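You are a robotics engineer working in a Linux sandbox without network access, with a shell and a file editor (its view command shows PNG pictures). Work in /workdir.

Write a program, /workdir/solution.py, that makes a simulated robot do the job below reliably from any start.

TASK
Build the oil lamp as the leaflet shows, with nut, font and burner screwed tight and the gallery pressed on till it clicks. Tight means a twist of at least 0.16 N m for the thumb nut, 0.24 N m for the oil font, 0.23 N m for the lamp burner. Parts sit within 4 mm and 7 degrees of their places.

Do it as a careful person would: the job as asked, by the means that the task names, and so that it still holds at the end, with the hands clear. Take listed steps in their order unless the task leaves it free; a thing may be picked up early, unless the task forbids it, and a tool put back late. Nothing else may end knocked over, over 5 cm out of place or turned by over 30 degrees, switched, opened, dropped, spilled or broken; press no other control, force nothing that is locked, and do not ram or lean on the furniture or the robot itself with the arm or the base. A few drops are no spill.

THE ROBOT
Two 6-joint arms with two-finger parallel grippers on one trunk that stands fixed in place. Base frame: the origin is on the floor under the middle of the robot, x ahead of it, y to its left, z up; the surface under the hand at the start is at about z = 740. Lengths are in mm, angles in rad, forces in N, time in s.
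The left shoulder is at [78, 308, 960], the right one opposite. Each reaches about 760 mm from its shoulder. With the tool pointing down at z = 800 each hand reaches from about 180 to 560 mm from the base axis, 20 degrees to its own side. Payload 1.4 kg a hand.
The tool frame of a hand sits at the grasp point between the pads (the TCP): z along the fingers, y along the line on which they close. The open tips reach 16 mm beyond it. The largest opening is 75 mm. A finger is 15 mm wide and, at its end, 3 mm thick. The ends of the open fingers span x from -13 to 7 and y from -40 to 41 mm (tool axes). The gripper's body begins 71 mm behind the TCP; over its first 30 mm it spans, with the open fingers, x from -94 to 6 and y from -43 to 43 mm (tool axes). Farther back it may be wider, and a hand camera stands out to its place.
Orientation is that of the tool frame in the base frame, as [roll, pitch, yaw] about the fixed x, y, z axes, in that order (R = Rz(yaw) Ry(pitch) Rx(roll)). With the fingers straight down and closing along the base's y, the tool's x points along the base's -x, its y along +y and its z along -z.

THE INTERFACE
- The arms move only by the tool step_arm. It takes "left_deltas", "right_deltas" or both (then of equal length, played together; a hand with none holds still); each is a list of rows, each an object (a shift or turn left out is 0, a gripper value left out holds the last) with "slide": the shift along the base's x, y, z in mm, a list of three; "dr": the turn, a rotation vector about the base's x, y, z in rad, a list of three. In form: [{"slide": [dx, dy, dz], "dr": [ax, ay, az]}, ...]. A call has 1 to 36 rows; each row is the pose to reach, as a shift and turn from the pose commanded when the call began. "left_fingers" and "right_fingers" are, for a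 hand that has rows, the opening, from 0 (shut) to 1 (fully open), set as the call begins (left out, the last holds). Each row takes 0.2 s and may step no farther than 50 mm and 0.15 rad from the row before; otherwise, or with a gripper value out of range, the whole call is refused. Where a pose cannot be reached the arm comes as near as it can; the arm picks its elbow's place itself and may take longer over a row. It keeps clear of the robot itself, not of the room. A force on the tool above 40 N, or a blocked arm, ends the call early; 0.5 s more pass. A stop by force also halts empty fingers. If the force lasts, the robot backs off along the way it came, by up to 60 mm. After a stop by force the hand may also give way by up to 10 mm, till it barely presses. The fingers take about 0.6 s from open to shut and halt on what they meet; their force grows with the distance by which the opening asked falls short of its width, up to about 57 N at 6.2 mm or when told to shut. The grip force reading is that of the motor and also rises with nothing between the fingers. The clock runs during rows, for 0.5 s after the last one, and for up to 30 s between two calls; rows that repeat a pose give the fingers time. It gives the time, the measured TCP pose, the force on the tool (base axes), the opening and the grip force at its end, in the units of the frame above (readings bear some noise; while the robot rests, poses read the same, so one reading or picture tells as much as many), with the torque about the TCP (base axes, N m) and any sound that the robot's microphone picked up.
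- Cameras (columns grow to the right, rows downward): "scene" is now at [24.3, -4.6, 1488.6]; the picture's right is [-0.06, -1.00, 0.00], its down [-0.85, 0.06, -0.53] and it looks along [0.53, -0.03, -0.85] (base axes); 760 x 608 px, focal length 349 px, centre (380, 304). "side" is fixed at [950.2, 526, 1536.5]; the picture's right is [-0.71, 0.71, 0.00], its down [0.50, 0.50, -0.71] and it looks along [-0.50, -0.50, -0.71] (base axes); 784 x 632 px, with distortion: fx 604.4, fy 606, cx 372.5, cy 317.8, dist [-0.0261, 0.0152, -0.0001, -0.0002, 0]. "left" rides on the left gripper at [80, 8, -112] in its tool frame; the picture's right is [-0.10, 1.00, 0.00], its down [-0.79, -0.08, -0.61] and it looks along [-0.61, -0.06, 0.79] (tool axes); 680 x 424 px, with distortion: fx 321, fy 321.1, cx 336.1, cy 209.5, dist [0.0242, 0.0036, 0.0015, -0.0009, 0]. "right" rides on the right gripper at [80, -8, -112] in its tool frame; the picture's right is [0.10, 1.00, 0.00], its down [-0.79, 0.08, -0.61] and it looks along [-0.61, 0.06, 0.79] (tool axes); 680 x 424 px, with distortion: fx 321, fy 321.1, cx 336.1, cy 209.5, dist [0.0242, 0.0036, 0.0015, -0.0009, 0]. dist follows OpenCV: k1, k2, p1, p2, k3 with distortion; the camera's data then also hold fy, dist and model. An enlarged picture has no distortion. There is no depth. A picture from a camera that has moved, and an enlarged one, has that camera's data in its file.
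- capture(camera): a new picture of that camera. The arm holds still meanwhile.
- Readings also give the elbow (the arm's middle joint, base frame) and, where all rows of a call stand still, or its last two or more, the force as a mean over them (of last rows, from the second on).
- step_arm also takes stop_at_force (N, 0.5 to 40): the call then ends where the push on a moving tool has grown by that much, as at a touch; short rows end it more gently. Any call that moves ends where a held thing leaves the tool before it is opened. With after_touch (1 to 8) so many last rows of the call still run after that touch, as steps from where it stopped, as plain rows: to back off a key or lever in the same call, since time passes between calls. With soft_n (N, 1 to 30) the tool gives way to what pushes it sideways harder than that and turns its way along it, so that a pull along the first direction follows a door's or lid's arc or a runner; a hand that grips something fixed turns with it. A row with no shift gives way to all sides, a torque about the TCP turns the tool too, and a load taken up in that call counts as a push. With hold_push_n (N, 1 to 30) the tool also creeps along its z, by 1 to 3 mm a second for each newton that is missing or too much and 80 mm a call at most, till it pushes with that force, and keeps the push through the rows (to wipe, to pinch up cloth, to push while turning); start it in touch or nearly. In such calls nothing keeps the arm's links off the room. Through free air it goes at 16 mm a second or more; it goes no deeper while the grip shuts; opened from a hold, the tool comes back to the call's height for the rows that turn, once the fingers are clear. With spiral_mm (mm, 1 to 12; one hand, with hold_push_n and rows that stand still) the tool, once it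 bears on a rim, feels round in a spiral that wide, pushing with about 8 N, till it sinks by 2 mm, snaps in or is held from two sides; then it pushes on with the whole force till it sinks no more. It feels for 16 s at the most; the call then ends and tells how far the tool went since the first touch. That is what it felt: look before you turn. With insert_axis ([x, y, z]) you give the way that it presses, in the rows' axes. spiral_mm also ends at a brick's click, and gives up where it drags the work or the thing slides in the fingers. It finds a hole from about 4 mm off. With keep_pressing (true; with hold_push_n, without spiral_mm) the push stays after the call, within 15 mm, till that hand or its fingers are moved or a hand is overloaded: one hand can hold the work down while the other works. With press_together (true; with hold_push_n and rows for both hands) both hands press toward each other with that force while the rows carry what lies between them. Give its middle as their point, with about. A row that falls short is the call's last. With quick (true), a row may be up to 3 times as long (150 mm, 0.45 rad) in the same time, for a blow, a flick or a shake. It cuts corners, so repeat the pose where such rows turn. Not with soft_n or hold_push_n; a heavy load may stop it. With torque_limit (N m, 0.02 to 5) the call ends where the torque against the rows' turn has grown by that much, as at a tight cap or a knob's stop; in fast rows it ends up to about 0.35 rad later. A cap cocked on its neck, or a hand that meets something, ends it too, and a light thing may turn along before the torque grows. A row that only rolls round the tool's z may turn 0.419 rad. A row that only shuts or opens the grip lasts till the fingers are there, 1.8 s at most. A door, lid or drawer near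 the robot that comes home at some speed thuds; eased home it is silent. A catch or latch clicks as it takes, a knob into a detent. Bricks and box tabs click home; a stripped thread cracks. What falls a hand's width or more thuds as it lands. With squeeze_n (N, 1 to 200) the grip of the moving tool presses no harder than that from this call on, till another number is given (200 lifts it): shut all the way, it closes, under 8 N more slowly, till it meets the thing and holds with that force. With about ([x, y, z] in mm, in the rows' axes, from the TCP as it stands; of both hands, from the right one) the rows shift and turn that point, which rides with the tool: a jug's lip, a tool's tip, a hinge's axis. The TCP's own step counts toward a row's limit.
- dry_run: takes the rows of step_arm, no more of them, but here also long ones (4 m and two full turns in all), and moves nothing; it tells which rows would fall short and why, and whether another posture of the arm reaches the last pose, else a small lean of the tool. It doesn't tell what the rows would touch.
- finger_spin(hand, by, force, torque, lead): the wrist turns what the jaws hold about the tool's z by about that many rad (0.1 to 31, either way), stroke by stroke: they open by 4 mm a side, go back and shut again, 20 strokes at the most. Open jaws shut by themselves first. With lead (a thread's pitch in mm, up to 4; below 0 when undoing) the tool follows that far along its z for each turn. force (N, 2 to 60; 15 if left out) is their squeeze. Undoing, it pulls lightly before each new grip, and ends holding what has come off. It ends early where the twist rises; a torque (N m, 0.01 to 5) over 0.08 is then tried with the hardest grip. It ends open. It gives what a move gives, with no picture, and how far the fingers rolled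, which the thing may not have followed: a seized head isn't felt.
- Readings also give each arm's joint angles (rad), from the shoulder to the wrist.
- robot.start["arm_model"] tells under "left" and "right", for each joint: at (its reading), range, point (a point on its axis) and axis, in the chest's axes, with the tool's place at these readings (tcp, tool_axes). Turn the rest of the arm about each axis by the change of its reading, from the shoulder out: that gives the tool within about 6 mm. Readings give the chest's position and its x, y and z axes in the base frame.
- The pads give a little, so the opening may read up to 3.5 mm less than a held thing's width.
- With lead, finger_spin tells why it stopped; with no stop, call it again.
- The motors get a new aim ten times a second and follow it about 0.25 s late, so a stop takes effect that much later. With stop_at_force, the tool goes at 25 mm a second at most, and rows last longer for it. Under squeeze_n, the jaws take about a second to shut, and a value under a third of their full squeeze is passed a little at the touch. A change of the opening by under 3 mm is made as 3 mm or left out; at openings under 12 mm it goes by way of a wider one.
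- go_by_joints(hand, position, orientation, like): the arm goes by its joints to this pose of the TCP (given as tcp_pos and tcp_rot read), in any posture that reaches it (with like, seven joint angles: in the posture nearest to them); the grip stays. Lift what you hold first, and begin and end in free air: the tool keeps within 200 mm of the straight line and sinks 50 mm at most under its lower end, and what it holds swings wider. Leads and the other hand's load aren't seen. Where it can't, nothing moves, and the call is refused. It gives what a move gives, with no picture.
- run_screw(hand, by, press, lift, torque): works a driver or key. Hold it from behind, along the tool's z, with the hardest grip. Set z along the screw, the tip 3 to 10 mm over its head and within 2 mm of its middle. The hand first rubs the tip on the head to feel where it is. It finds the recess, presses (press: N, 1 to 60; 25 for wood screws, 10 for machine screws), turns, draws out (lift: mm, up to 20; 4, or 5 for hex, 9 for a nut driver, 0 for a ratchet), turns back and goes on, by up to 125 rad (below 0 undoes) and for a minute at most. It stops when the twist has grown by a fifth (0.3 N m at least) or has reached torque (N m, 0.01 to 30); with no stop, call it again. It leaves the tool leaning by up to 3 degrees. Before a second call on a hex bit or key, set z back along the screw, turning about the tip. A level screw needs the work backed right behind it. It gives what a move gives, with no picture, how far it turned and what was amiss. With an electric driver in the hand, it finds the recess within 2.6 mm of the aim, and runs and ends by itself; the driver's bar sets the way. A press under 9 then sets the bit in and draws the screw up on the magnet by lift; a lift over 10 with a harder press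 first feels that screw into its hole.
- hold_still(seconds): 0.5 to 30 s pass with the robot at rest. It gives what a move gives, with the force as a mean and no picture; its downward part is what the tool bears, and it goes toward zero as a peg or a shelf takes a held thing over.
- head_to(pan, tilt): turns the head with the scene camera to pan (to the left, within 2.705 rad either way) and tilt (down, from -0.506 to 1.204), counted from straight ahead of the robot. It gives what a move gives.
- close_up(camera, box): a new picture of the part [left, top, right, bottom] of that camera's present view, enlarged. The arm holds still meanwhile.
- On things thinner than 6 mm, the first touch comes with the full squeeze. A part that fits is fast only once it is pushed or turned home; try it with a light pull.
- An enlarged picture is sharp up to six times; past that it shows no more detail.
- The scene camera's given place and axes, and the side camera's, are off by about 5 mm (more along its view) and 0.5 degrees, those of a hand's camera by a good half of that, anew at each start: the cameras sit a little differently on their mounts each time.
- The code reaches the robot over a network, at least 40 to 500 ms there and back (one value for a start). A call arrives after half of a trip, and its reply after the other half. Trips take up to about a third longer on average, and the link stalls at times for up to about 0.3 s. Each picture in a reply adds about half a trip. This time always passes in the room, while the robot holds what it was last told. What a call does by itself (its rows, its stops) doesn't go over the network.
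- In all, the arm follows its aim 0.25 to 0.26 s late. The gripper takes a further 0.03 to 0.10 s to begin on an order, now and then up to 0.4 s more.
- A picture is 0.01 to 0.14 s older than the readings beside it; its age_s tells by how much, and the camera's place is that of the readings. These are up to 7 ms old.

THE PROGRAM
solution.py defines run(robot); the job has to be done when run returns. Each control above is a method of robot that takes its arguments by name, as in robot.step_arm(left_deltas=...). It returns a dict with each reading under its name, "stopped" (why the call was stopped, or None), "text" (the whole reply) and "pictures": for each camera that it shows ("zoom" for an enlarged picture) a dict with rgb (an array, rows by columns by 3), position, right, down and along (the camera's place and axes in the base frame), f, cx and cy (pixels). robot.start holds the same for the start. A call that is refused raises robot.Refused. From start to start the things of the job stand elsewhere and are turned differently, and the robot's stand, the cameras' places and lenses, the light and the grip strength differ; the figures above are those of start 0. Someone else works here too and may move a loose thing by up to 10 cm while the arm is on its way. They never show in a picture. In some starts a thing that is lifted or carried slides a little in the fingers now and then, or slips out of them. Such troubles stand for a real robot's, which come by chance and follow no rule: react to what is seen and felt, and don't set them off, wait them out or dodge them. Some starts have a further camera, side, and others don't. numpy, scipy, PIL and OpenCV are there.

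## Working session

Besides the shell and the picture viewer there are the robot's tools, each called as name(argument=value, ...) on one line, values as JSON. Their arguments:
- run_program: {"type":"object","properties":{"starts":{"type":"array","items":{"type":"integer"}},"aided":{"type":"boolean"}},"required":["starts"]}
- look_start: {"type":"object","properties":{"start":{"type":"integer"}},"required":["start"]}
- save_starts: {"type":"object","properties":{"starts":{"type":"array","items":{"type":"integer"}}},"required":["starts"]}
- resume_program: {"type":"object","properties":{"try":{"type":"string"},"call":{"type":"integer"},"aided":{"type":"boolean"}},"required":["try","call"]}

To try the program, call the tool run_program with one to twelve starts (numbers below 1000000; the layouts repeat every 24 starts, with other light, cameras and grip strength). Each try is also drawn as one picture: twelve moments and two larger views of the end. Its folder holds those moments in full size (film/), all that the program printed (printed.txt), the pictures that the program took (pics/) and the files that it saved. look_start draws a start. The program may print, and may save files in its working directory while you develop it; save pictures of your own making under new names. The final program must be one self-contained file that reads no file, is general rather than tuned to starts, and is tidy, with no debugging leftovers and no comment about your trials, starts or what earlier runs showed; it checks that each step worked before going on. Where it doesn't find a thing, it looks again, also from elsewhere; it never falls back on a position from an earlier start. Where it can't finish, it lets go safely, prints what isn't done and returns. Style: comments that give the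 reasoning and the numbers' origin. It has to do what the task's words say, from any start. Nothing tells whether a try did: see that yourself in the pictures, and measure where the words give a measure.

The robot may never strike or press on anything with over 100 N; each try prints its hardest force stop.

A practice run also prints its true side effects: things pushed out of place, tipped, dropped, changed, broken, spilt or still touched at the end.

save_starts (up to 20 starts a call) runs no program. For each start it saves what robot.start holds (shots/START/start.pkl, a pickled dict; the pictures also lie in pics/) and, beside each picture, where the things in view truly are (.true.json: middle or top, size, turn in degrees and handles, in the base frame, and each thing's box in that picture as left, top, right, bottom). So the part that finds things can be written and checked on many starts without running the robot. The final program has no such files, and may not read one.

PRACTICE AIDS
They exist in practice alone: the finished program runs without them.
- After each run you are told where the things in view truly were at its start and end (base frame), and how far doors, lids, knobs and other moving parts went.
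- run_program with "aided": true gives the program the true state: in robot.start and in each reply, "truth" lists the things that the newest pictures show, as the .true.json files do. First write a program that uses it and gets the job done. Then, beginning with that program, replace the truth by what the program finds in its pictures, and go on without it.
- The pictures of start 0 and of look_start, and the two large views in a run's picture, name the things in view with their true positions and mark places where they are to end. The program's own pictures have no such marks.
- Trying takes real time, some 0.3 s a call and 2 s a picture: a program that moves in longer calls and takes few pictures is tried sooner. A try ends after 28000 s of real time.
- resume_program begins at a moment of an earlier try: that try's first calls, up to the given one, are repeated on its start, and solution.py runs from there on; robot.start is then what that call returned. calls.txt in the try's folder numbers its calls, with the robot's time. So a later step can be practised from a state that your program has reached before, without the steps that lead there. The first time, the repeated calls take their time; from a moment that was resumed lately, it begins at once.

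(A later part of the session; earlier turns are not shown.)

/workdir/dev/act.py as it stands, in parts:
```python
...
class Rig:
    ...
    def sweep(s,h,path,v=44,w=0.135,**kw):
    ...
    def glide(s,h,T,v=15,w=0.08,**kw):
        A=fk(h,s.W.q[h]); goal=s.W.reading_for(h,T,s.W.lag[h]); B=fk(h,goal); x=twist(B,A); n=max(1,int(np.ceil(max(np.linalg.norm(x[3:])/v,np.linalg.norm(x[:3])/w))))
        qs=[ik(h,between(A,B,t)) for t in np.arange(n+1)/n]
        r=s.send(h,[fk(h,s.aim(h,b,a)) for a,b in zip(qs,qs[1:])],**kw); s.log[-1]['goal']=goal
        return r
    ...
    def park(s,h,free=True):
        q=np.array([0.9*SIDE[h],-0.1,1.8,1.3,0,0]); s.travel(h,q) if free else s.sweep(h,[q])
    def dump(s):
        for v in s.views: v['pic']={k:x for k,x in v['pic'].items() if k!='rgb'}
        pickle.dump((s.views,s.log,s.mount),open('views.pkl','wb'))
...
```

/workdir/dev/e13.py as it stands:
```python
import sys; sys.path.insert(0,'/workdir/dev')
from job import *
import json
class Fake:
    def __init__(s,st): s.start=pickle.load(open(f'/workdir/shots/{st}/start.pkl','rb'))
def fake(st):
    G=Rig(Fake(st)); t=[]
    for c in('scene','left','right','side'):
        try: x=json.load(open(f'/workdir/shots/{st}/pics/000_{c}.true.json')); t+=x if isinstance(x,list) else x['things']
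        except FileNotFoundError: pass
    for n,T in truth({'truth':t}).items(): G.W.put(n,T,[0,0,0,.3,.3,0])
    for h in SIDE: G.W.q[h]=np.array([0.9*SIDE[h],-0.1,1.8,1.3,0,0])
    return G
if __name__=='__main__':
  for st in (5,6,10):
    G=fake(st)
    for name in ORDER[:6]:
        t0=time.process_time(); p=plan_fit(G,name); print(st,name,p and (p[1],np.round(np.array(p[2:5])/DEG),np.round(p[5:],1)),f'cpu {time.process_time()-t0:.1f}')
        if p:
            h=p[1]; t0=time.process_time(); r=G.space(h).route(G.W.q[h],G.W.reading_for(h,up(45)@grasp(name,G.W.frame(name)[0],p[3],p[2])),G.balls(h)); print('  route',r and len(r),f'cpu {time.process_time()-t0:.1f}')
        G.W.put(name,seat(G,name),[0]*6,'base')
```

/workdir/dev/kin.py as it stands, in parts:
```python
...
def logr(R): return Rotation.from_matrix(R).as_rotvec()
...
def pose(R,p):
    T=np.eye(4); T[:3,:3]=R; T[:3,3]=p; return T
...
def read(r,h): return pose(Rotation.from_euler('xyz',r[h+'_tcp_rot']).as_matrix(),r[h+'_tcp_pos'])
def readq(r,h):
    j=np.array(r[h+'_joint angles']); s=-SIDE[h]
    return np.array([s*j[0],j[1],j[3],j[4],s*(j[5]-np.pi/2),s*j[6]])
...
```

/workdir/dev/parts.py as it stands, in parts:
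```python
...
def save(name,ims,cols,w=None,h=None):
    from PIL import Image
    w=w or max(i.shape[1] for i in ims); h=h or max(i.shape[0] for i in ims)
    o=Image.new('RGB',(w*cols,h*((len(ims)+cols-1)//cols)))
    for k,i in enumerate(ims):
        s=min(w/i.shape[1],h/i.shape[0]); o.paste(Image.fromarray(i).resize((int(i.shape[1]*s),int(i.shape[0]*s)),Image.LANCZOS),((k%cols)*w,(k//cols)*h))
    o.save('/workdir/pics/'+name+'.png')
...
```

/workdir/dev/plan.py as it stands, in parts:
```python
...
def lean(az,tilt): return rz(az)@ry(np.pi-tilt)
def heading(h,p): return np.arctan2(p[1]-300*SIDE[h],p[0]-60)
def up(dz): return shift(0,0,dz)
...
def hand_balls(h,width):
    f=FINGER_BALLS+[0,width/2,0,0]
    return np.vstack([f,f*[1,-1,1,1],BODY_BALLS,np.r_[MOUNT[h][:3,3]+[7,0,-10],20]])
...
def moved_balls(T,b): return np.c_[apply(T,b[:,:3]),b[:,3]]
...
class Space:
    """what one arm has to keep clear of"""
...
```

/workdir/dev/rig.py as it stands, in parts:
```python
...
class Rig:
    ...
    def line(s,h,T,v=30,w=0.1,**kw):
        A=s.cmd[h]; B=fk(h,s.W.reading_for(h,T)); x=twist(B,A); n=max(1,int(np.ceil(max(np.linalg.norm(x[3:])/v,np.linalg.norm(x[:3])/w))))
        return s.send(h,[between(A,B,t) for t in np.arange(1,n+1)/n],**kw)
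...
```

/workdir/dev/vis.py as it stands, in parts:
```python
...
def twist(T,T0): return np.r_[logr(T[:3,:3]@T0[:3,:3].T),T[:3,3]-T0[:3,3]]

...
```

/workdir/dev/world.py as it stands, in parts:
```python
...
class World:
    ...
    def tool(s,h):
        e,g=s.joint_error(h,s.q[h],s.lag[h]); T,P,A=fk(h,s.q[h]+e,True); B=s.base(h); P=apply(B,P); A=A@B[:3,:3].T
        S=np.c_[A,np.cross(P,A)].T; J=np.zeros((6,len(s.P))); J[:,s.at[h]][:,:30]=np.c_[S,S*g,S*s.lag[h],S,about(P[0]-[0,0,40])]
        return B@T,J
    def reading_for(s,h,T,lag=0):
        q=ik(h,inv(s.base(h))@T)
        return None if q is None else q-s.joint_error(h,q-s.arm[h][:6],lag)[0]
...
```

```bash
cd /workdir; export OPENBLAS_NUM_THREADS=1; cat > dev/e14.py <<'E'
import sys; sys.path.insert(0,'/workdir/dev')
from job import *
V,log,m=pickle.load(open(sys.argv[1]+'/views.pkl','rb'))
for l in log[int(sys.argv[2]):int(sys.argv[3]) if len(sys.argv)>3 else None]:
    print(l['n'],l['h'][0],len(l['cmd'])-1,'cmd-q',np.round((l['cmd'][-1]-l['q'])*1e3,1),'moved',np.round((l['q']-l['before'])*1e3),'F',l['F'],l['kw'],[t for t in l['text'].split('\n') if ':' not in t[:32] or not t.startswith(('left','right','time','chest','head'))])
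E
python dev/e14.py runs/007_start5 -14 | cut -c1-420
```

```text
25 r 10 cmd-q [-7.   2.2 -1.5 -1.6 -5.4 -3.5] moved [ -723.  -713.   745.  -257.  -131. -1309.] F [4.7, 1.2, 2.3] {} ["right joints allow a turn about the tool's z of: [2.443, -1.92]"]
27 r 12 cmd-q [ 3.1  8.3 -8.4  0.6  6.7  5.1] moved [ 958.  701. -834.  397.  129. 1522.] F [-2.6, -6.6, -3.7] {} ["right joints allow a turn about the tool's z of: [0.698, -3.491]"]
29 r 8 cmd-q [ 3.  -4.2  4.5 -2.5  1.7 14.2] moved [-590. -662.  875. -329. -377.  176.] F [3.0, 2.8, 2.4] {} ["right joints allow a turn about the tool's z of: [0.524, -3.84]"]
31 r 36 cmd-q [ 2.  -0.6 -0.2 -2.7 -4.6 -1.5] moved [  361.   -38.   208.  -302.  -259. -3094.] F [1.1, 0.8, 0.8] {} ["right joints allow a turn about the tool's z of: [3.84, -0.349]"]
32 r 2 cmd-q [-1.  -1.5  1.7  1.8 -4.9 -7. ] moved [ 14.  -0.   5. -14.  -8. -92.] F [4.2, 0.8, 3.2] {} ["right joints allow a turn about the tool's z of: [4.014, -0.175]"]
34 r 8 cmd-q [-2.8  7.9 -9.9  5.3 -2.7  6.9] moved [-270.  523. -793.  181.  -52.  550.] F [-4.6, -1.1, -1.1] {} ["right joints allow a turn about the tool's z of: [3.316, -0.873]"]
36 r 25 cmd-q [-1.4 -4.4  5.3  2.5  4.9  8.9] moved [-1379.  -350.   333.   432.   378.  1149.] F [2.4, 1.0, 2.5] {} ["right joints allow a turn about the tool's z of: [2.094, -2.094]"]
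37 l 9 cmd-q [-1.9  0.6  2.1  0.8 -2.3 -1.2] moved [ -615.    78.   850. -1172.   -28.    -8.] F [0.4, 1.6, 3.1] {'squeeze_n': 200} ["left joints allow a turn about the tool's z of: [2.269, -1.92]"]
39 l 3 cmd-q [  -8.8  130.3   46.9 -175.4  -10.5   -4.7] moved [ -0.  35.  14. -44.   0.  -1.] F [0.1, 0.4, 0.6] {} ["left hand out of reach, approached as far as the arm can: row 1 (row 1: the arm would meet the robot's body; short by 4.0 mm and 0.0 rad)", "left joints allow a turn about the tool's z of: [0.0, -1.92]"]
41 l 3 cmd-q [ -12.4  190.1   53.9 -237.9  -10.7    0.3] moved [ 6. -5.  1.  0.  0.  1.] F [-1.5, -1.8, 3.0] {} ["left hand out of reach, approached as far as the arm can: row 3 (row 3: the arm would meet the robot's body; short by 11.0 mm and 0.0 rad)", "left joints allow a turn about the tool's z of: [0.0, -1.92]"]
42 l 3 cmd-q [  -8.   233.7   63.3 -288.    -9.    -1.2] moved [ -5. -24.  11.  30.  -4.  -1.] F [0.0, 0.5, 1.0] {} ["left hand out of reach, approached as far as the arm can: row 3 (row 3: the arm would meet the robot's body; short by 8.0 mm and 0.0 rad)", "left joints allow a turn about the tool's z of: [2.269, -1.745]"]
43 l 3 cmd-q [  -5.1  242.1   69.2 -307.8   -6.8    3.3] moved [-7. -8. -6. 20.  1. -4.] F [-0.4, 0.7, 1.9] {} ["left joints allow a turn about the tool's z of: [2.269, -1.745]"]
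44 l 3 cmd-q [  -3.9  237.9   64.2 -296.2   -9.3   -4.7] moved [ 11.   4.   5. -12.   1.  15.] F [-1.7, -0.1, 2.0] {} ["left joints allow a turn about the tool's z of: [2.269, -1.571]"]
45 l 3 cmd-q [  -8.8  232.6   62.  -290.7   -7.6   -5.5] moved [ 5.  5.  2. -5. -2.  1.] F [0.7, -0.9, -0.7] {'squeeze_n': 20} ["left joints allow a turn about the tool's z of: [2.269, -1.92]"]
```

```bash
cd /workdir; export OPENBLAS_NUM_THREADS=1; cat > dev/e15.py <<'E'
import sys; sys.path.insert(0,'/workdir/dev')
from job import *
V,log,m=pickle.load(open('runs/007_start1/views.pkl','rb'))
import matplotlib; matplotlib.use('Agg')
import matplotlib.pyplot as plt
f,ax=plt.subplots(2,6,figsize=(16,7))
for l in log:
    if len(l['cmd'])>4: continue
    for j in range(6):
        ax[int(l['h']=='right'),j].plot((l['cmd'][-1]-l['before'])[j]*1e3,(l['cmd'][-1]-l['q'])[j]*1e3,'r.' if len(l['cmd'])==2 else 'b.')
for a in ax.flat: a.grid(); a.set_ylim(-15,15); a.set_xlim(-40,40)
plt.tight_layout(); plt.savefig('pics/a.png',dpi=90)
E
python dev/e15.py
```

```text
Traceback (most recent call last):
  File "/workdir/dev/e15.py", line 4, in <module>
    import matplotlib; matplotlib.use('Agg')
    ^^^^^^^^^^^^^^^^^
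ModuleNotFoundError: No module named 'matplotlib'
```

```bash
cd /workdir; export OPENBLAS_NUM_THREADS=1; cat > dev/plot.py <<'E'
import numpy as np, cv2
def plot(series,xl=None,yl=None,size=(260,260),title='',grid=None,lines=False):
    im=np.full((size[1],size[0],3),255,np.uint8); A=np.vstack([np.array(s[0],float).reshape(-1,2) for s in series])
    xl=xl or (A[:,0].min()-1e-6,A[:,0].max()+1e-6); yl=yl or (A[:,1].min()-1e-6,A[:,1].max()+1e-6)
    P=lambda x,y:(int((x-xl[0])/(xl[1]-xl[0])*(size[0]-10)+5),int(size[1]-5-(y-yl[0])/(yl[1]-yl[0])*(size[1]-10)))
    for ax,l in enumerate((xl,yl)):
        g=grid[ax] if grid else 10**np.floor(np.log10((l[1]-l[0])/2))
        for v in np.arange(np.ceil(l[0]/g)*g,l[1],g):
            a,b=(P(v,yl[0]),P(v,yl[1])) if ax==0 else (P(xl[0],v),P(xl[1],v)); cv2.line(im,a,b,(120,120,120) if abs(v)<1e-9 else (220,220,220)); cv2.putText(im,'%g'%round(v,4),a,0,0.33,(0,0,0))
    for pts,col in series:
        q=[P(*p) for p in pts]
        for p in q: cv2.circle(im,p,2,col,-1)
        if lines:
            for a,b in zip(q,q[1:]): cv2.line(im,a,b,col)
    cv2.putText(im,title,(30,12),0,0.45,(0,0,0)); return im
E
cat > dev/e15.py <<'E'
import sys; sys.path.insert(0,'/workdir/dev')
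from job import *
from plot import plot
V,log,m=pickle.load(open('runs/007_start1/views.pkl','rb')); ims=[]
for h in SIDE:
  for j in range(6):
    ims.append(plot([([((l['cmd'][-1]-l['before'])[j]*1e3,(l['cmd'][-1]-l['q'])[j]*1e3) for l in log if l['h']==h and len(l['cmd'])==n],c) for n,c in((2,(255,0,0)),(4,(0,0,255)))],(-40,40),(-15,15),title=f'{h} {j}',grid=(10,5)))
save('a',ims,6)
E
python dev/e15.py
```

```text
(no output)
```

View /workdir/pics/a.png

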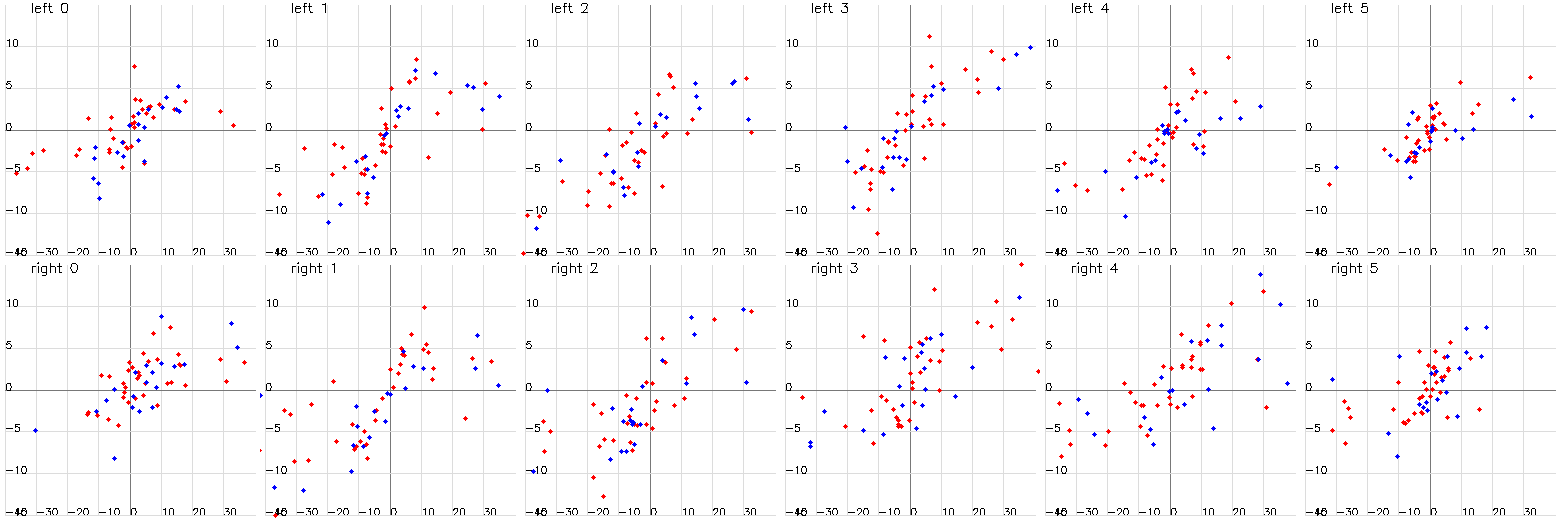

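```bash
cd /workdir; export OPENBLAS_NUM_THREADS=1; cat > dev/e15.py <<'E'
import sys; sys.path.insert(0,'/workdir/dev')
from job import *
from plot import plot
V,log,m=pickle.load(open('runs/007_start1/views.pkl','rb')); ims=[]
for a in (2,17,32):
  L=log[a:a+15]; q0=L[0]['cmd'][-1]
  for j in range(6):
    ims.append(plot([([(i,(l['cmd'][-1]-q0)[j]*1e3) for i,l in enumerate(L)],(255,0,0)),([(i,(l['q']-q0)[j]*1e3) for i,l in enumerate(L)],(0,0,255))],title=f'{j}',grid=(1,10),lines=True,size=(260,380)))
  print([len(l['cmd'])-1 for l in L],[round(b['t']-a['t'],2) for a,b in zip(L,L[1:])])
save('a',ims,6)
E
python dev/e15.py
```

```text
[10, 3, 1, 1, 3, 1, 1, 1, 1, 3, 3, 3, 1, 1, 1] [1.2, 0.8, 0.8, 1.2, 0.8, 0.8, 0.9, 0.7, 1.3, 1.2, 1.2, 0.8, 0.8, 0.8]
[6, 1, 1, 1, 1, 3, 3, 3, 3, 3, 3, 3, 1, 1, 1] [0.8, 0.8, 0.8, 0.8, 1.2, 1.2, 1.2, 1.2, 1.2, 1.4, 1.1, 0.9, 0.8, 0.8]
[4, 1, 1, 1, 1, 3, 1, 3, 1, 1, 1, 3, 1, 3, 1] [0.8, 0.8, 0.8, 0.8, 1.2, 0.8, 1.2, 0.8, 0.8, 0.8, 1.2, 0.8, 1.2, 0.8]
```

View /workdir/pics/a.png

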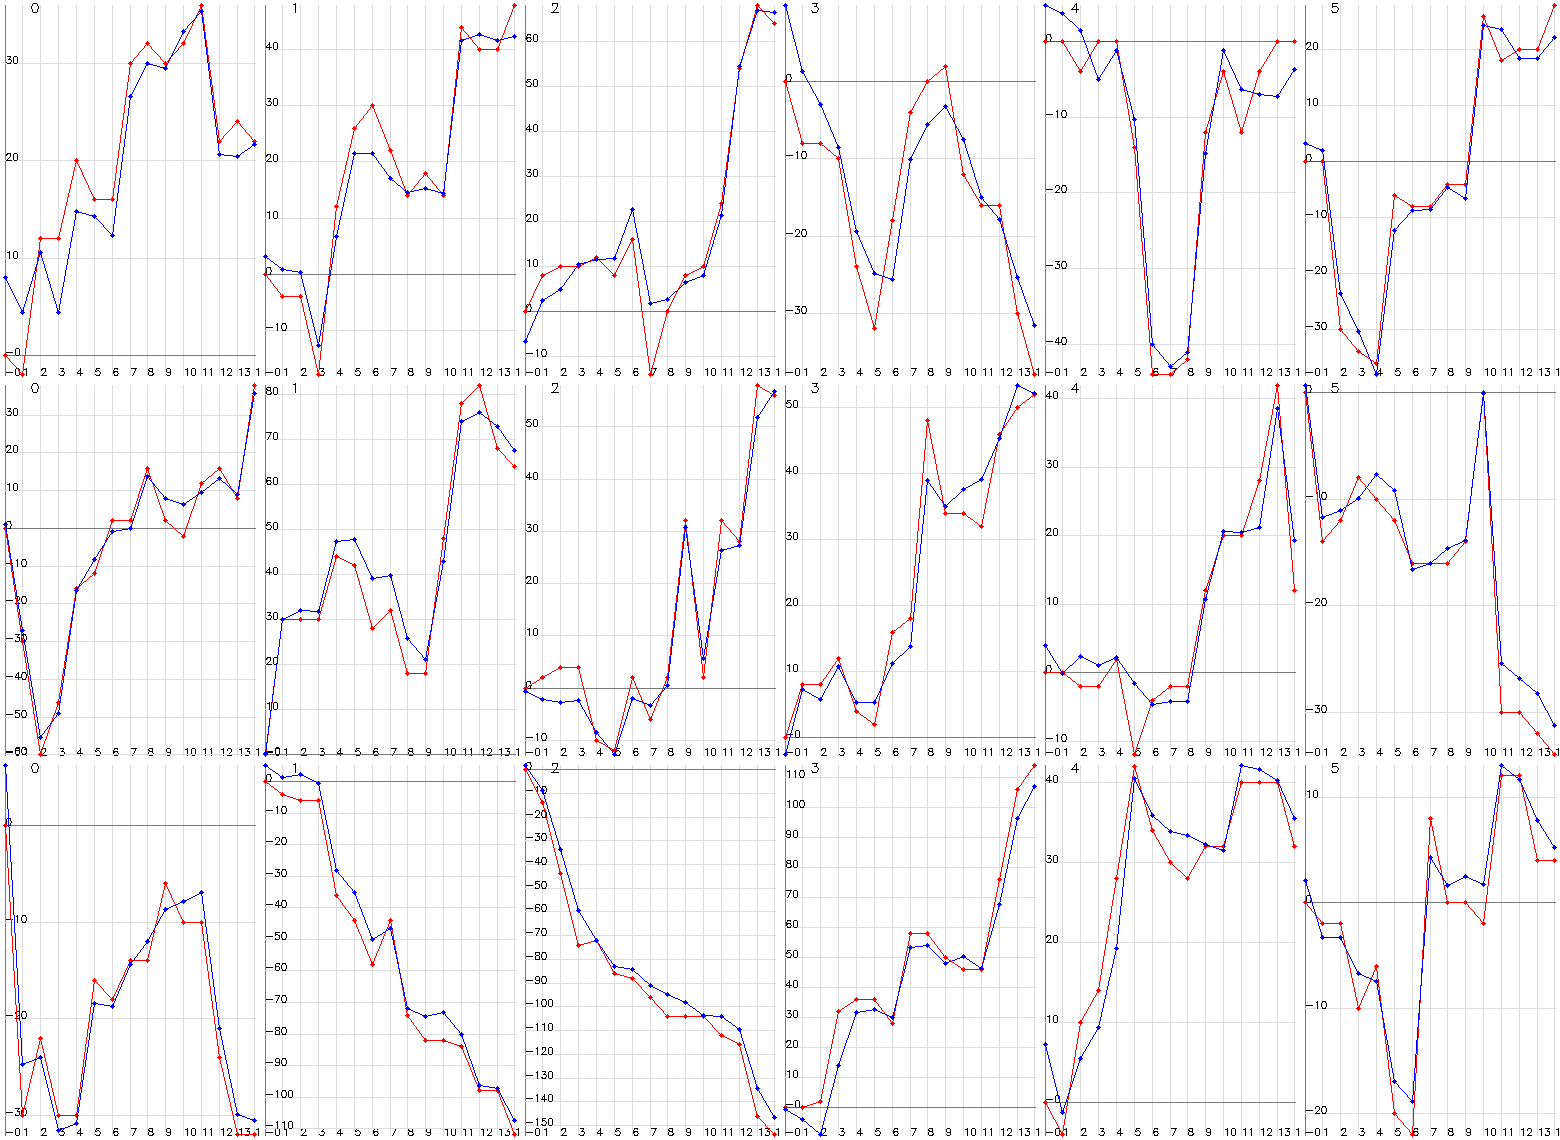

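```bash
cd /workdir; export OPENBLAS_NUM_THREADS=1; cat > dev/e15.py <<'E'
import sys; sys.path.insert(0,'/workdir/dev')
from job import *
import json
V,log,m=pickle.load(open('runs/007_start1/views.pkl','rb')); ims=[]
def parse(t): return {k:json.loads(v) for k,v in (l.split(': ',1) for l in t.split('\n') if ': ' in l)}
L=log[2:17]; q0=L[0]['cmd'][-1]
np.set_printoptions(precision=1)
for l in L:
    r=parse(l['text']); print((l['cmd'][-1]-q0)*1e3,(l['q']-l['cmd'][-1])*1e3,(readq(r,'left')-l['cmd'][-1])*1e3,twist(read(r,'left'),fk('left',l['cmd'][-1]))[3:],r['left_force'],r['right_tcp_pos'])
E
python dev/e15.py
```

```text
[0. 0. 0. 0. 0. 0.] [ 8.1  3.2 -6.7  9.9  4.8  3.3] [ 6.9  3.8 -6.9 10.   3.8  2. ] [-0.6  2.1  0.2] [5.8, -0.4, 2.4] [207.5, -484.4, 1006.0]
[-2. -4.  8. -8. -0. -0.] [ 6.4  4.7 -5.6  9.3  3.6  2.1] [ 5.9  5.8 -5.9  9.   1.8  2. ] [-0.6  1.6 -0.7] [1.4, 1.4, 0.5] [207.6, -484.3, 1006.0]
[ 12.  -4.  10.  -8.  -4. -30.] [-1.5  4.3 -5.1  5.   5.5  6.5] [-1.1  3.8 -4.9  4.   3.8  7. ] [ 0.4 -1.1 -0.1] [2.0, -0.8, 0.7] [207.6, -484.3, 1006.0]
[ 12. -18.  10. -10.  -0. -34.] [-7.6  5.3  0.4  1.4 -5.   3.7] [-7.1  5.8  0.1  1.  -3.2  4. ] [-0.1 -1.7 -2.1] [1.0, 0.4, -3.7] [207.5, -484.3, 1006.0]
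[ 20.  12.  12. -24.   0. -36.] [-5.2 -5.4 -0.4  4.6 -1.2 -2.1] [-4.1 -6.2  0.1  4.  -0.2 -2. ] [-0.6 -1.8  1.3] [-0.5, -0.2, -0.4] [207.5, -484.3, 1006.0]
[ 16.  26.   8. -32. -14.  -6.] [-1.7 -4.5  3.9  7.1  3.6 -6.3] [-2.1 -5.2  4.1  7.   3.8 -6. ] [-2.2 -1.8 -1. ] [0.0, -0.6, -1.3] [207.5, -484.3, 1006.0]
[ 16.  30.  16. -18. -44.  -8.] [-3.6 -8.4  6.8 -7.6  4.1 -0.8] [-4.1 -9.2  7.1 -7.   3.8 -1. ] [ 0.1 -2.   1.2] [5.1, 1.0, 1.2] [207.5, -484.3, 1006.0]
[ 30.  22. -14.  -4. -44.  -8.] [-3.4 -5.  15.9 -6.1  1.1 -0.6] [-4.1 -4.2 16.1 -5.   0.8 -1. ] [-2.6 -1.8 -3.6] [-2.9, -1.1, -2.9] [207.5, -484.3, 1006.0]
[ 32.  14.   0.   0. -42.  -4.] [-2.   0.5  2.7 -5.5  0.9 -0.7] [-2.1 -0.2  2.1 -4.  -0.2 -1. ] [ 0.6 -0.8 -0.4] [0.9, -0.6, 0.9] [207.5, -484.3, 1006.0]
[ 30.  18.   8.   2. -12.  -4.] [-0.6 -2.8 -1.5 -5.2 -2.8 -2.6] [-0.1 -4.2 -0.9 -6.  -4.2 -3. ] [1.4 0.4 2.2] [1.6, 0.4, 0.9] [207.5, -484.3, 1006.0]
[ 32.  14.  10. -12.  -4.  26.] [ 1.3  0.5 -1.9  4.5  2.8 -1.6] [-0.1  1.8 -0.9  4.   0.8 -3. ] [-0.4 -0.2 -0.1] [-0.2, -0.3, -0.2] [207.5, -484.3, 1005.9]
[ 36.  44.  24. -16. -12.  18.] [-0.7 -2.4 -2.6  1.1  5.7  5.7] [-3.1 -2.2 -2.9  1.   2.8  5. ] [ 0.7 -0.8  1.6] [0.2, 0.0, 0.6] [207.4, -484.3, 1005.9]
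[ 22.  40.  54. -16.  -4.  20.] [-1.4  2.7  0.4 -1.8 -3.  -1.5] [-3.1  1.8  0.1  0.  -5.2 -3. ] [ 0.2  0.  -0.7] [1.1, 0.9, 1.1] [207.4, -484.3, 1005.9]
[ 24.  40.  68. -30.   0.  20.] [-3.6  1.7 -1.2  4.7 -7.2 -1.6] [-5.1  1.8 -1.9  5.  -9.2 -3. ] [-0.7 -0.2 -0.7] [1.4, 1.7, 0.2] [207.4, -484.3, 1005.9]
[ 22.  48.  64. -38.   0.  28.] [-0.3 -5.7  2.4  6.4 -3.7 -5.7] [ 0.9 -6.2  2.1  8.  -3.2 -5. ] [-1.9 -0.   0.1] [-1.7, 0.3, -0.1] [207.4, -484.3, 1005.9]
```

```bash
cd /workdir; export OPENBLAS_NUM_THREADS=1; cat > dev/e15.py <<'E'
import sys; sys.path.insert(0,'/workdir/dev')
import numpy as np,pickle
from world import *
np.set_printoptions(precision=1)
V=pickle.load(open('runs/006_start1/views.pkl','rb')); F=pickle.load(open('runs/006_start1/fine.pkl','rb'))
F=[f for f in F if f[1]=='left']
for f in F: print(f[0],*[(q-f[2])*1e3 for q in f[3:6]])
q=F[-1][2]; S=[v for v in V if v['tag']=='step' and v['cam']=='left']
c=np.cumsum([1]*8+[-1]*12+[1]*8)*1.5
for v,k in zip(S,c): print(k,(v['W'].q['left']-q)*1e3)
E
python dev/e15.py
```

```text
plain [ -3.6  12.4 -15.9  14.1   6.2  -1.3] [ -1.9  10.6 -13.3  11.3   8.5  -0.6] [ -1.9  10.6 -13.3  11.3   8.5  -0.6]
dither [-0.5  3.2 -0.2 -1.9 -0.3 -2.9] [-0.5  3.2 -0.2 -1.9 -0.3 -2.9] [-0.5  3.2 -0.2 -1.9 -0.3 -2.9]
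slowdither [-1.8 -2.6  3.6  0.5 -2.2  0.3] [-1.6 -2.2  3.1  0.6 -2.2  0.4] [-1.6 -2.2  3.1  0.6 -2.2  0.4]
plain [ 4.4 -1.5 -2.   2.7 -1.8 -6.1] [ 3.3 -4.2  1.1 -1.7 -3.5 -5.2] [ 3.3 -4.2  1.1 -1.7 -3.5 -5.2]
dither [ 0.3  1.3 -3.9  4.8  0.9 -0.5] [ 0.3  1.3 -3.9  4.8  0.9 -0.5] [ 0.3  1.3 -3.9  4.8  0.9 -0.5]
slowdither [ 0.9  1.1 -6.8  6.5  1.6  2.8] [ 0.9  1.1 -6.8  6.5  1.6  2.8] [ 0.9  1.1 -6.8  6.5  1.6  2.8]
plain [-1.6 -7.1  5.9 -2.4 -2.3 -2.8] [-2.1 -9.1  8.4 -4.9 -1.9 -1.4] [-2.1 -9.1  8.4 -4.9 -1.9 -1.4]
dither [ 0.2 -5.   9.5 -6.1  1.9 -1. ] [ 0.2 -5.   9.5 -6.1  1.9 -1. ] [ 0.2 -5.   9.5 -6.1  1.9 -1. ]
slowdither [ 0.5 -1.2 -0.2  2.6  0.2  1.9] [-0.1 -1.1 -0.3  3.  -2.1  1.3] [-0.1 -1.1 -0.3  3.  -2.1  1.3]
plain [-0.7 -5.2  3.6 -2.  -2.7 -1.8] [-1.  -2.7 -0.4 -0.6 -1.7  0.7] [-0.8 -2.3 -0.9 -0.5 -1.6  0.9]
dither [-0.9  0.9 -0.6  1.8 -2.8 -0.9] [-0.9  0.9 -0.6  1.8 -2.8 -0.9] [-0.9  0.9 -0.6  1.8 -2.8 -0.9]
slowdither [ 0.3  0.7 -3.2  7.2 -0.9 -2.2] [ 0.3  0.7 -3.2  7.2 -0.9 -2.2] [ 0.3  0.7 -3.2  7.2 -0.9 -2.2]
1.5 [ 2.6 -0.5 -1.5  5.9  0.9 -1.4]
3.0 [ 5.5 -0.7  2.4  2.9  1.8 -0.2]
4.5 [ 4.9 -1.   2.3  2.8  1.6 -0.5]
6.0 [7.1 0.1 1.5 1.9 1.9 1.5]
7.5 [7.5 0.3 1.4 0.7 2.  1.7]
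9.0 [ 8.5 -0.2  1.7  0.7  1.9  2.3]
10.5 [ 9.2 -0.3  2.7 -0.1  0.  -2.4]
12.0 [11.8 -0.2  1.9  0.9  0.7 -1.7]
10.5 [12.2 -0.4  1.7  0.8  0.7 -1.5]
9.0 [ 9.8 -0.8  1.3  0.7  0.6 -0.9]
7.5 [ 9.8 -0.2  1.   1.2  0.6 -1.1]
6.0 [ 9.2 -0.2  1.3  0.9  0.7 -1.1]
4.5 [10.  -0.7  2.9  0.7  2.1  4.4]
3.0 [ 8.7 -1.   2.9  0.5  1.7  4. ]
1.5 [ 6.9 -0.6  2.3  0.8  2.   3.7]
0.0 [ 6.9 -0.7  2.4  0.8  2.   3.8]
-1.5 [ 4.8 -0.4  2.5  0.4  1.7  2.9]
-3.0 [ 2.2 -1.1  3.3 -0.1  1.4  1.3]
-4.5 [ 1.9 -1.5  2.5  2.1  2.2  5.9]
-6.0 [ 1.7 -0.7 -0.9  3.1  2.4  6.1]
-4.5 [ 1.7 -0.9 -0.7  2.9  2.4  6.1]
-3.0 [ 2.7 -1.1  0.   2.1  2.1  5.9]
-1.5 [ 2.6 -1.1 -0.   2.3  2.1  6. ]
0.0 [ 3.  -1.1 -0.8  2.5  1.3  4.6]
1.5 [ 4.4 -0.4 -0.6  2.2  2.   5.4]
3.0 [ 5.5 -0.6 -1.2  2.9  2.4  5. ]
4.5 [ 5.5 -0.4 -1.   2.7  2.4  5. ]
6.0 [ 6.1 -0.5 -1.3  2.8  1.4  0.9]
```

```bash
cd /workdir
cat > solution.py <<'E'
import os; os.environ['OPENBLAS_NUM_THREADS']='1'
import sys; sys.path.insert(0,'/workdir/dev')
from job import *
def run(robot):
    G=Rig(robot); W=G.W; st=int(os.getcwd().split('start')[-1]); rng=np.random.default_rng(st)
    for h in SIDE: G.park(h,False)
    out=[]
    try:
        if st in (1,11):
            for h in SIDE:
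              for k in range(24):
                p=np.array([rng.uniform(380,500),SIDE[h]*rng.uniform(50,300),rng.uniform(960,1000)]); T=pose(lean(heading(h,p),rng.uniform(.4,.7)),p); G.sweep(h,[W.reading_for(h,up(12)@T)])
                L=[0,2e-3,4e-3][k%3]; G.lag[h]=L*np.ones(6); e=[]
                for i in range(5):
                    G.glide(h,T); e.append(T[:3,3]-W.tool(h)[0][:3,3]); G.bias[h]=G.bias[h]+(0.2 if i==0 else 0.5)*(G.log[-1]['goal']-W.q[h])
                G.glide(h,up(-6)@T,v=3); e.append(T[:3,3]-[0,0,6]-W.tool(h)[0][:3,3]); G.glide(h,up(-40)@T,v=8); e.append(T[:3,3]-[0,0,40]-W.tool(h)[0][:3,3])
                out.append((L,e))
              G.park(h,False)
            for L in (0,2e-3,4e-3): print(L,np.sqrt((np.array([e for l,e in out if l==L])**2).mean(0)).T)
        else:
            for h in SIDE:
              n=0
              while n<150:
                p=np.array([rng.uniform(170,340),SIDE[h]*rng.uniform(-100,650),1000]); R=lean(heading(h,p)+rng.uniform(-1.5,1.5),rng.uniform(-.2,.8))
                Ts=[pose(R,np.r_[p[:2],z]) for z in np.arange(1000,745,-8)]; Ts=[T for T in Ts if ok(ik(h,T))]
                if len(Ts)<8: continue
                C=G.cmd[h]; r=robot.dry_run(**{h+'_deltas':[{'slide':(T[:3,3]-C[:3,3]).tolist(),'dr':logr(T[:3,:3]@C[:3,:3].T).tolist()} for T in Ts]}); n+=1
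                out.append((h,Ts,r['text']))
            print([o[2] for o in out if 'every' not in o[2]][:2])
    finally: G.dump(); pickle.dump(out,open('out.pkl','wb'))
E
```

```text
(no output)
```

run_program(starts=[1,5], aided=true)

```text
start 1: the program ran to its end; ended at 409 s after 388 calls; force stops 0; side effects: none; picture: runs/008_start1/film.png
truly, at the start (base frame, mm): lamp base middle [466.0, 24.0, 824.0], turned -92.0 degrees; foot dome middle [392.0, 341.0, 750.0], turned 164.0 degrees; black ring middle [274.0, -213.0, 747.0], turned 14.0 degrees; lamp stem middle [487.0, 357.0, 759.0], turned -67.0 degrees; brass ring middle [270.0, 334.0, 746.0], turned 10.0 degrees; glass bead middle [410.0, -399.0, 752.0], turned -46.0 degrees; brass cup middle [358.0, -161.0, 747.0], turned -140.0 degrees; shade holder middle [579.0, -234.0, 753.0], turned -86.0 degrees; round wick middle [440.0, 231.0, 752.0], turned -9.0 degrees; flame spreader middle [610.0, 42.0, 754.0], turned -176.0 degrees; glass chimney middle [299.0, 63.0, 796.0], turned -67.0 degrees; lamp shade middle [694.0, 222.0, 778.0], turned 77.0 degrees; shade crown middle [451.0, -103.0, 749.0], turned -128.0 degrees; thumb nut middle [671.0, 398.0, 746.0], turned 7.0 degrees; oil font middle [440.0, 158.0, 776.0], turned 14.0 degrees; lamp burner middle [397.0, -304.0, 760.0], turned 132.0 degrees
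truly, at the end (base frame, mm): lamp base middle [466.0, 24.0, 824.0], turned -92.0 degrees; foot dome middle [392.0, 341.0, 750.0], turned 164.0 degrees; black ring middle [274.0, -213.0, 747.0], turned 14.0 degrees; lamp stem middle [487.0, 357.0, 759.0], turned -67.0 degrees; brass ring middle [270.0, 334.0, 746.0], turned 10.0 degrees; glass bead middle [410.0, -399.0, 752.0], turned -46.0 degrees; brass cup middle [358.0, -161.0, 747.0], turned -140.0 degrees; shade holder middle [579.0, -234.0, 753.0], turned -86.0 degrees; round wick middle [440.0, 231.0, 752.0], turned -9.0 degrees; flame spreader middle [610.0, 42.0, 754.0], turned -176.0 degrees; glass chimney middle [299.0, 63.0, 796.0], turned -67.0 degrees; lamp shade middle [694.0, 222.0, 778.0], turned 77.0 degrees; shade crown middle [451.0, -103.0, 749.0], turned -128.0 degrees; thumb nut middle [671.0, 398.0, 746.0], turned 7.0 degrees; oil font middle [440.0, 158.0, 776.0], turned 14.0 degrees; lamp burner middle [397.0, -304.0, 760.0], turned 132.0 degrees
0 [[1.42 1.25 0.96 0.43 0.36 0.84 1.32]
 [1.35 1.17 0.79 0.62 0.55 0.66 0.93]
 [2.61 1.6  0.93 0.7  0.8  1.45 2.52]]
0.002 [[1.6  1.18 0.95 0.47 0.47 0.64 0.96]
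 [1.62 1.28 0.75 0.45 0.35 0.48 0.59]
 [2.1  1.56 1.37 1.18 1.1  1.23 2.48]]
0.004 [[1.25 0.99 0.67 0.59 0.55 0.72 1.19]
 [1.34 1.04 0.65 0.62 0.47 0.64 0.57]
 [2.34 1.59 0.73 0.8  0.86 1.49 1.11]]

start 5: the program ran to its end; ended at 38 s after 302 calls; force stops 0; side effects: none; picture: runs/008_start5/film.png
truly, at the start (base frame, mm): lamp base middle [394.0, 198.0, 824.0], turned 125.0 degrees; foot dome middle [289.0, 373.0, 750.0], turned -148.0 degrees; black ring middle [277.0, 23.0, 747.0], turned -145.0 degrees; lamp stem middle [251.0, 228.0, 759.0], turned -100.0 degrees; brass ring middle [388.0, 394.0, 746.0], turned 110.0 degrees; glass bead middle [353.0, 22.0, 752.0], turned -118.0 degrees; brass cup middle [243.0, -72.0, 747.0], turned -126.0 degrees; shade holder middle [547.0, -111.0, 753.0], turned 175.0 degrees; round wick middle [336.0, 577.0, 752.0], turned 78.0 degrees; flame spreader middle [449.0, -140.0, 754.0], turned -104.0 degrees; glass chimney middle [267.0, 479.0, 796.0], turned 179.0 degrees; lamp shade middle [652.0, 465.0, 778.0], turned -114.0 degrees; shade crown middle [421.0, -62.0, 749.0], turned -96.0 degrees; thumb nut middle [356.0, 508.0, 746.0], turned -43.0 degrees; oil font middle [587.0, 188.0, 776.0], turned -54.0 degrees; lamp burner middle [334.0, -48.0, 760.0], turned -179.0 degrees
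truly, at the end (base frame, mm): lamp base middle [394.0, 198.0, 824.0], turned 125.0 degrees; foot dome middle [289.0, 373.0, 750.0], turned -148.0 degrees; black ring middle [277.0, 23.0, 747.0], turned -145.0 degrees; lamp stem middle [251.0, 228.0, 759.0], turned -100.0 degrees; brass ring middle [388.0, 394.0, 746.0], turned 110.0 degrees; glass bead middle [353.0, 22.0, 752.0], turned -118.0 degrees; brass cup middle [243.0, -72.0, 747.0], turned -126.0 degrees; shade holder middle [547.0, -111.0, 753.0], turned 175.0 degrees; round wick middle [336.0, 577.0, 752.0], turned 78.0 degrees; flame spreader middle [449.0, -140.0, 754.0], turned -104.0 degrees; glass chimney middle [267.0, 479.0, 796.0], turned 179.0 degrees; lamp shade middle [652.0, 465.0, 778.0], turned -114.0 degrees; shade crown middle [421.0, -62.0, 749.0], turned -96.0 degrees; thumb nut middle [356.0, 508.0, 746.0], turned -43.0 degrees; oil font middle [587.0, 188.0, 776.0], turned -54.0 degrees; lamp burner middle [334.0, -48.0, 760.0], turned -179.0 degrees
["left hand would fall short: row 16, 17, 18, 19, 20, 21, 22, 23, 24, 25, 26, 27, 28, 29, 30, 31 (row 16: the arm would meet the robot's body; short by 5.0 mm and 0.0 rad; no clear posture reaches the last pose from here)", "left hand would fall short: row 26, 27, 28, 29, 30, 31, 32 (row 26: the arm would meet the robot's body; short by 7.0 mm and 0.0 rad; no clear posture reaches the last pose from here; it does with the tool turned by [0.052, 0.524, 0.0] rad about the base axes)"]
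```

```bash
cd /workdir; export OPENBLAS_NUM_THREADS=1; cat > dev/e16.py <<'E'
import sys; sys.path.insert(0,'/workdir/dev')
from job import *
from plot import plot
import re
out=pickle.load(open('runs/008_start5/out.pkl','rb')); MOUNT.update(pickle.load(open('runs/008_start5/views.pkl','rb'))[2])
D=[]; why={}
for h,Ts,t in out:
    m=re.search(r'row (\d+): ([^;]*);',t); first=int(m[1])-1 if m else len(Ts)
    if m: why[m[2]]=why.get(m[2],0)+1
    if m and 'body' not in m[2]: continue
    for k,T in enumerate(Ts[:first+1]):
        D.append((k==first,np.vstack([moved_balls(T,hand_balls(h,75)[::-1][:46]),moved_balls(T,hand_balls(h,75)[::5][:20])]),h,T))
print(why,len(D),sum(d[0] for d in D))
y=np.array([d[0] for d in D]); B=np.array([d[1] for d in D])
def dist(p):
    x,yy,z0,z1=p; e=np.stack([B[...,0]-x,np.abs(B[...,1])-yy,np.maximum(z0-B[...,2],B[...,2]-z1)],-1)
    return (np.linalg.norm(np.maximum(e,0),axis=-1)+np.minimum(e.max(-1),0)-B[...,3])
from scipy.optimize import minimize
f=lambda p:np.where(y,8,1)@np.logaddexp(0,np.where(y,1,-1)*(dist(p[:4]).min(1)-p[4])/3)
r=minimize(f,[150,370,860,900,15],method='Nelder-Mead',options=dict(maxfev=400)); print(r.x,r.fun)
d=dist(r.x[:4]).min(1); print(np.sort(d[y])); print(np.sort(d[~y])[:60])
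for i in np.argsort(-d*y)[:10]: print(D[i][2],D[i][3][:3,3],D[i][3][:3,2],d[i],dist(r.x[:4])[i].argmin())
E
python dev/e16.py
```

```text
{"the arm would meet the robot's body": 125, 'joint 6 at its end (1 is at the shoulder)': 2, 'joint 4 at its end (1 is at the shoulder)': 5, 'joint 4, 6 at its end (1 is at the shoulder)': 1} 7784 125
[161.36 431.17 807.04 860.61   5.72] 3261.330708577364
[-19.27 -19.24 -18.45 -18.44 -18.04 -18.02 -17.56 -17.23 -17.08 -16.48 -16.25 -15.88 -15.72 -14.89 -14.8  -14.68 -14.63 -14.1  -13.3  -13.28 -13.24 -13.18 -13.11 -13.08
 -13.05 -12.71 -12.43 -12.21 -11.98 -11.71 -11.65 -11.38 -11.33 -11.3  -10.97 -10.84  -9.92  -9.42  -9.31  -9.3   -9.14  -9.02  -8.94  -8.77  -7.78  -7.49  -6.02  -5.27
  -5.23  -4.99  -4.73  -4.72  -4.61  -4.59  -4.57  -4.52  -4.52  -4.49  -4.42  -4.41  -4.24  -4.23  -4.06  -4.05  -3.94  -3.37  -3.36  -3.2   -2.71  -2.22  -1.77  -1.72
  -1.45  -1.4   -1.15  -0.69  -0.68  -0.3   -0.12  -0.01   0.04   0.72   0.86   0.94   0.95   0.98   1.93   2.73   2.84   2.86   3.     3.21   3.37   3.43   3.6    3.87
   3.89   4.04   4.75   4.75   5.26   5.31   5.96   6.18   6.4    9.81   9.86  12.13  14.34  15.23  15.79  21.02  27.23  35.45  58.69  59.75  74.12  75.51  75.68  77.7
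  94.74  97.03 100.75 102.88 119.46]
[-11.27 -11.24 -10.97 -10.61 -10.59 -10.45 -10.45 -10.44 -10.04  -9.56  -9.23  -9.08  -8.87  -8.83  -8.48  -8.13  -8.13  -7.88  -7.72  -7.6   -7.39  -7.32  -7.12  -7.04
  -6.89  -6.68  -6.63  -6.61  -5.9   -5.42  -5.28  -5.28  -5.27  -5.24  -5.18  -5.11  -5.05  -4.71  -4.52  -4.43  -4.21  -4.04  -4.01  -3.98  -3.71  -3.67  -3.58  -3.56
  -3.56  -3.56  -3.56  -3.56  -3.56  -3.56  -3.56  -3.53  -3.39  -3.38  -3.33  -3.33]
left [177.31 297.47 992.  ] [ 0.59 -0.05 -0.81] 119.46165237121637 55
left [170.16 215.14 976.  ] [ 0.65 -0.17 -0.74] 102.87679161458375 55
right [ 229.63 -399.91  960.  ] [ 0.52 -0.27 -0.81] 100.75044911379574 56
right [ 204.07 -348.47  968.  ] [ 0.42 -0.25 -0.87] 97.03204251881763 55
left [173.42 317.66 968.  ] [ 0.38  0.05 -0.92] 94.73721570041482 55
right [ 182.31 -386.96  952.  ] [ 0.44 -0.17 -0.88] 77.70473054084977 55
right [ 173.79 -368.17  952.  ] [ 0.22 -0.17 -0.96] 75.6793278177252 55
left [172.89 267.2  952.  ] [ 0.21 -0.09 -0.97] 75.51014494338294 55
right [ 218.09 -247.13  936.  ] [ 0.44  0.3  -0.84] 74.12343667952592 48
right [ 175.02 -286.64  936.  ] [ 0.22 -0.06 -0.97] 59.746813978340874 55
```

```bash
cd /workdir; export OPENBLAS_NUM_THREADS=1; cat > dev/e16.py <<'E'
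import sys; sys.path.insert(0,'/workdir/dev')
from job import *
from plot import plot
import re
out=pickle.load(open('runs/008_start5/out.pkl','rb')); MOUNT.update(pickle.load(open('runs/008_start5/views.pkl','rb'))[2])
D=[]
for h,Ts,t in out:
    m=re.search(r'row (\d+): ([^;]*);',t); first=int(m[1])-1 if m else len(Ts)
    if m and 'body' not in m[2]: continue
    for k,T in enumerate(Ts[:first+1]):
        if k==first or (first-k)%3==1: D.append((k==first,T@MOUNT[h][:,3],h,T))
y=np.array([d[0] for d in D]); C=np.array([d[1][:3] for d in D]); C[:,1]=np.abs(C[:,1]); a=(C[:,1]<400)&(np.abs(C[:,1]-300)>70); b=np.abs(C[:,1]-300)<70; z=(C[:,2]<880)
ims=[plot([(C[m&~y][:,k],(150,150,255)),(C[m&y][:,k],(255,0,0))],size=(500,500),grid=(50,50)) for m,k in((a,[0,2]),(b,[0,2]),(z,[0,1]))]
save('a',ims,3)
E
python dev/e16.py
```

```text
(no output)
```

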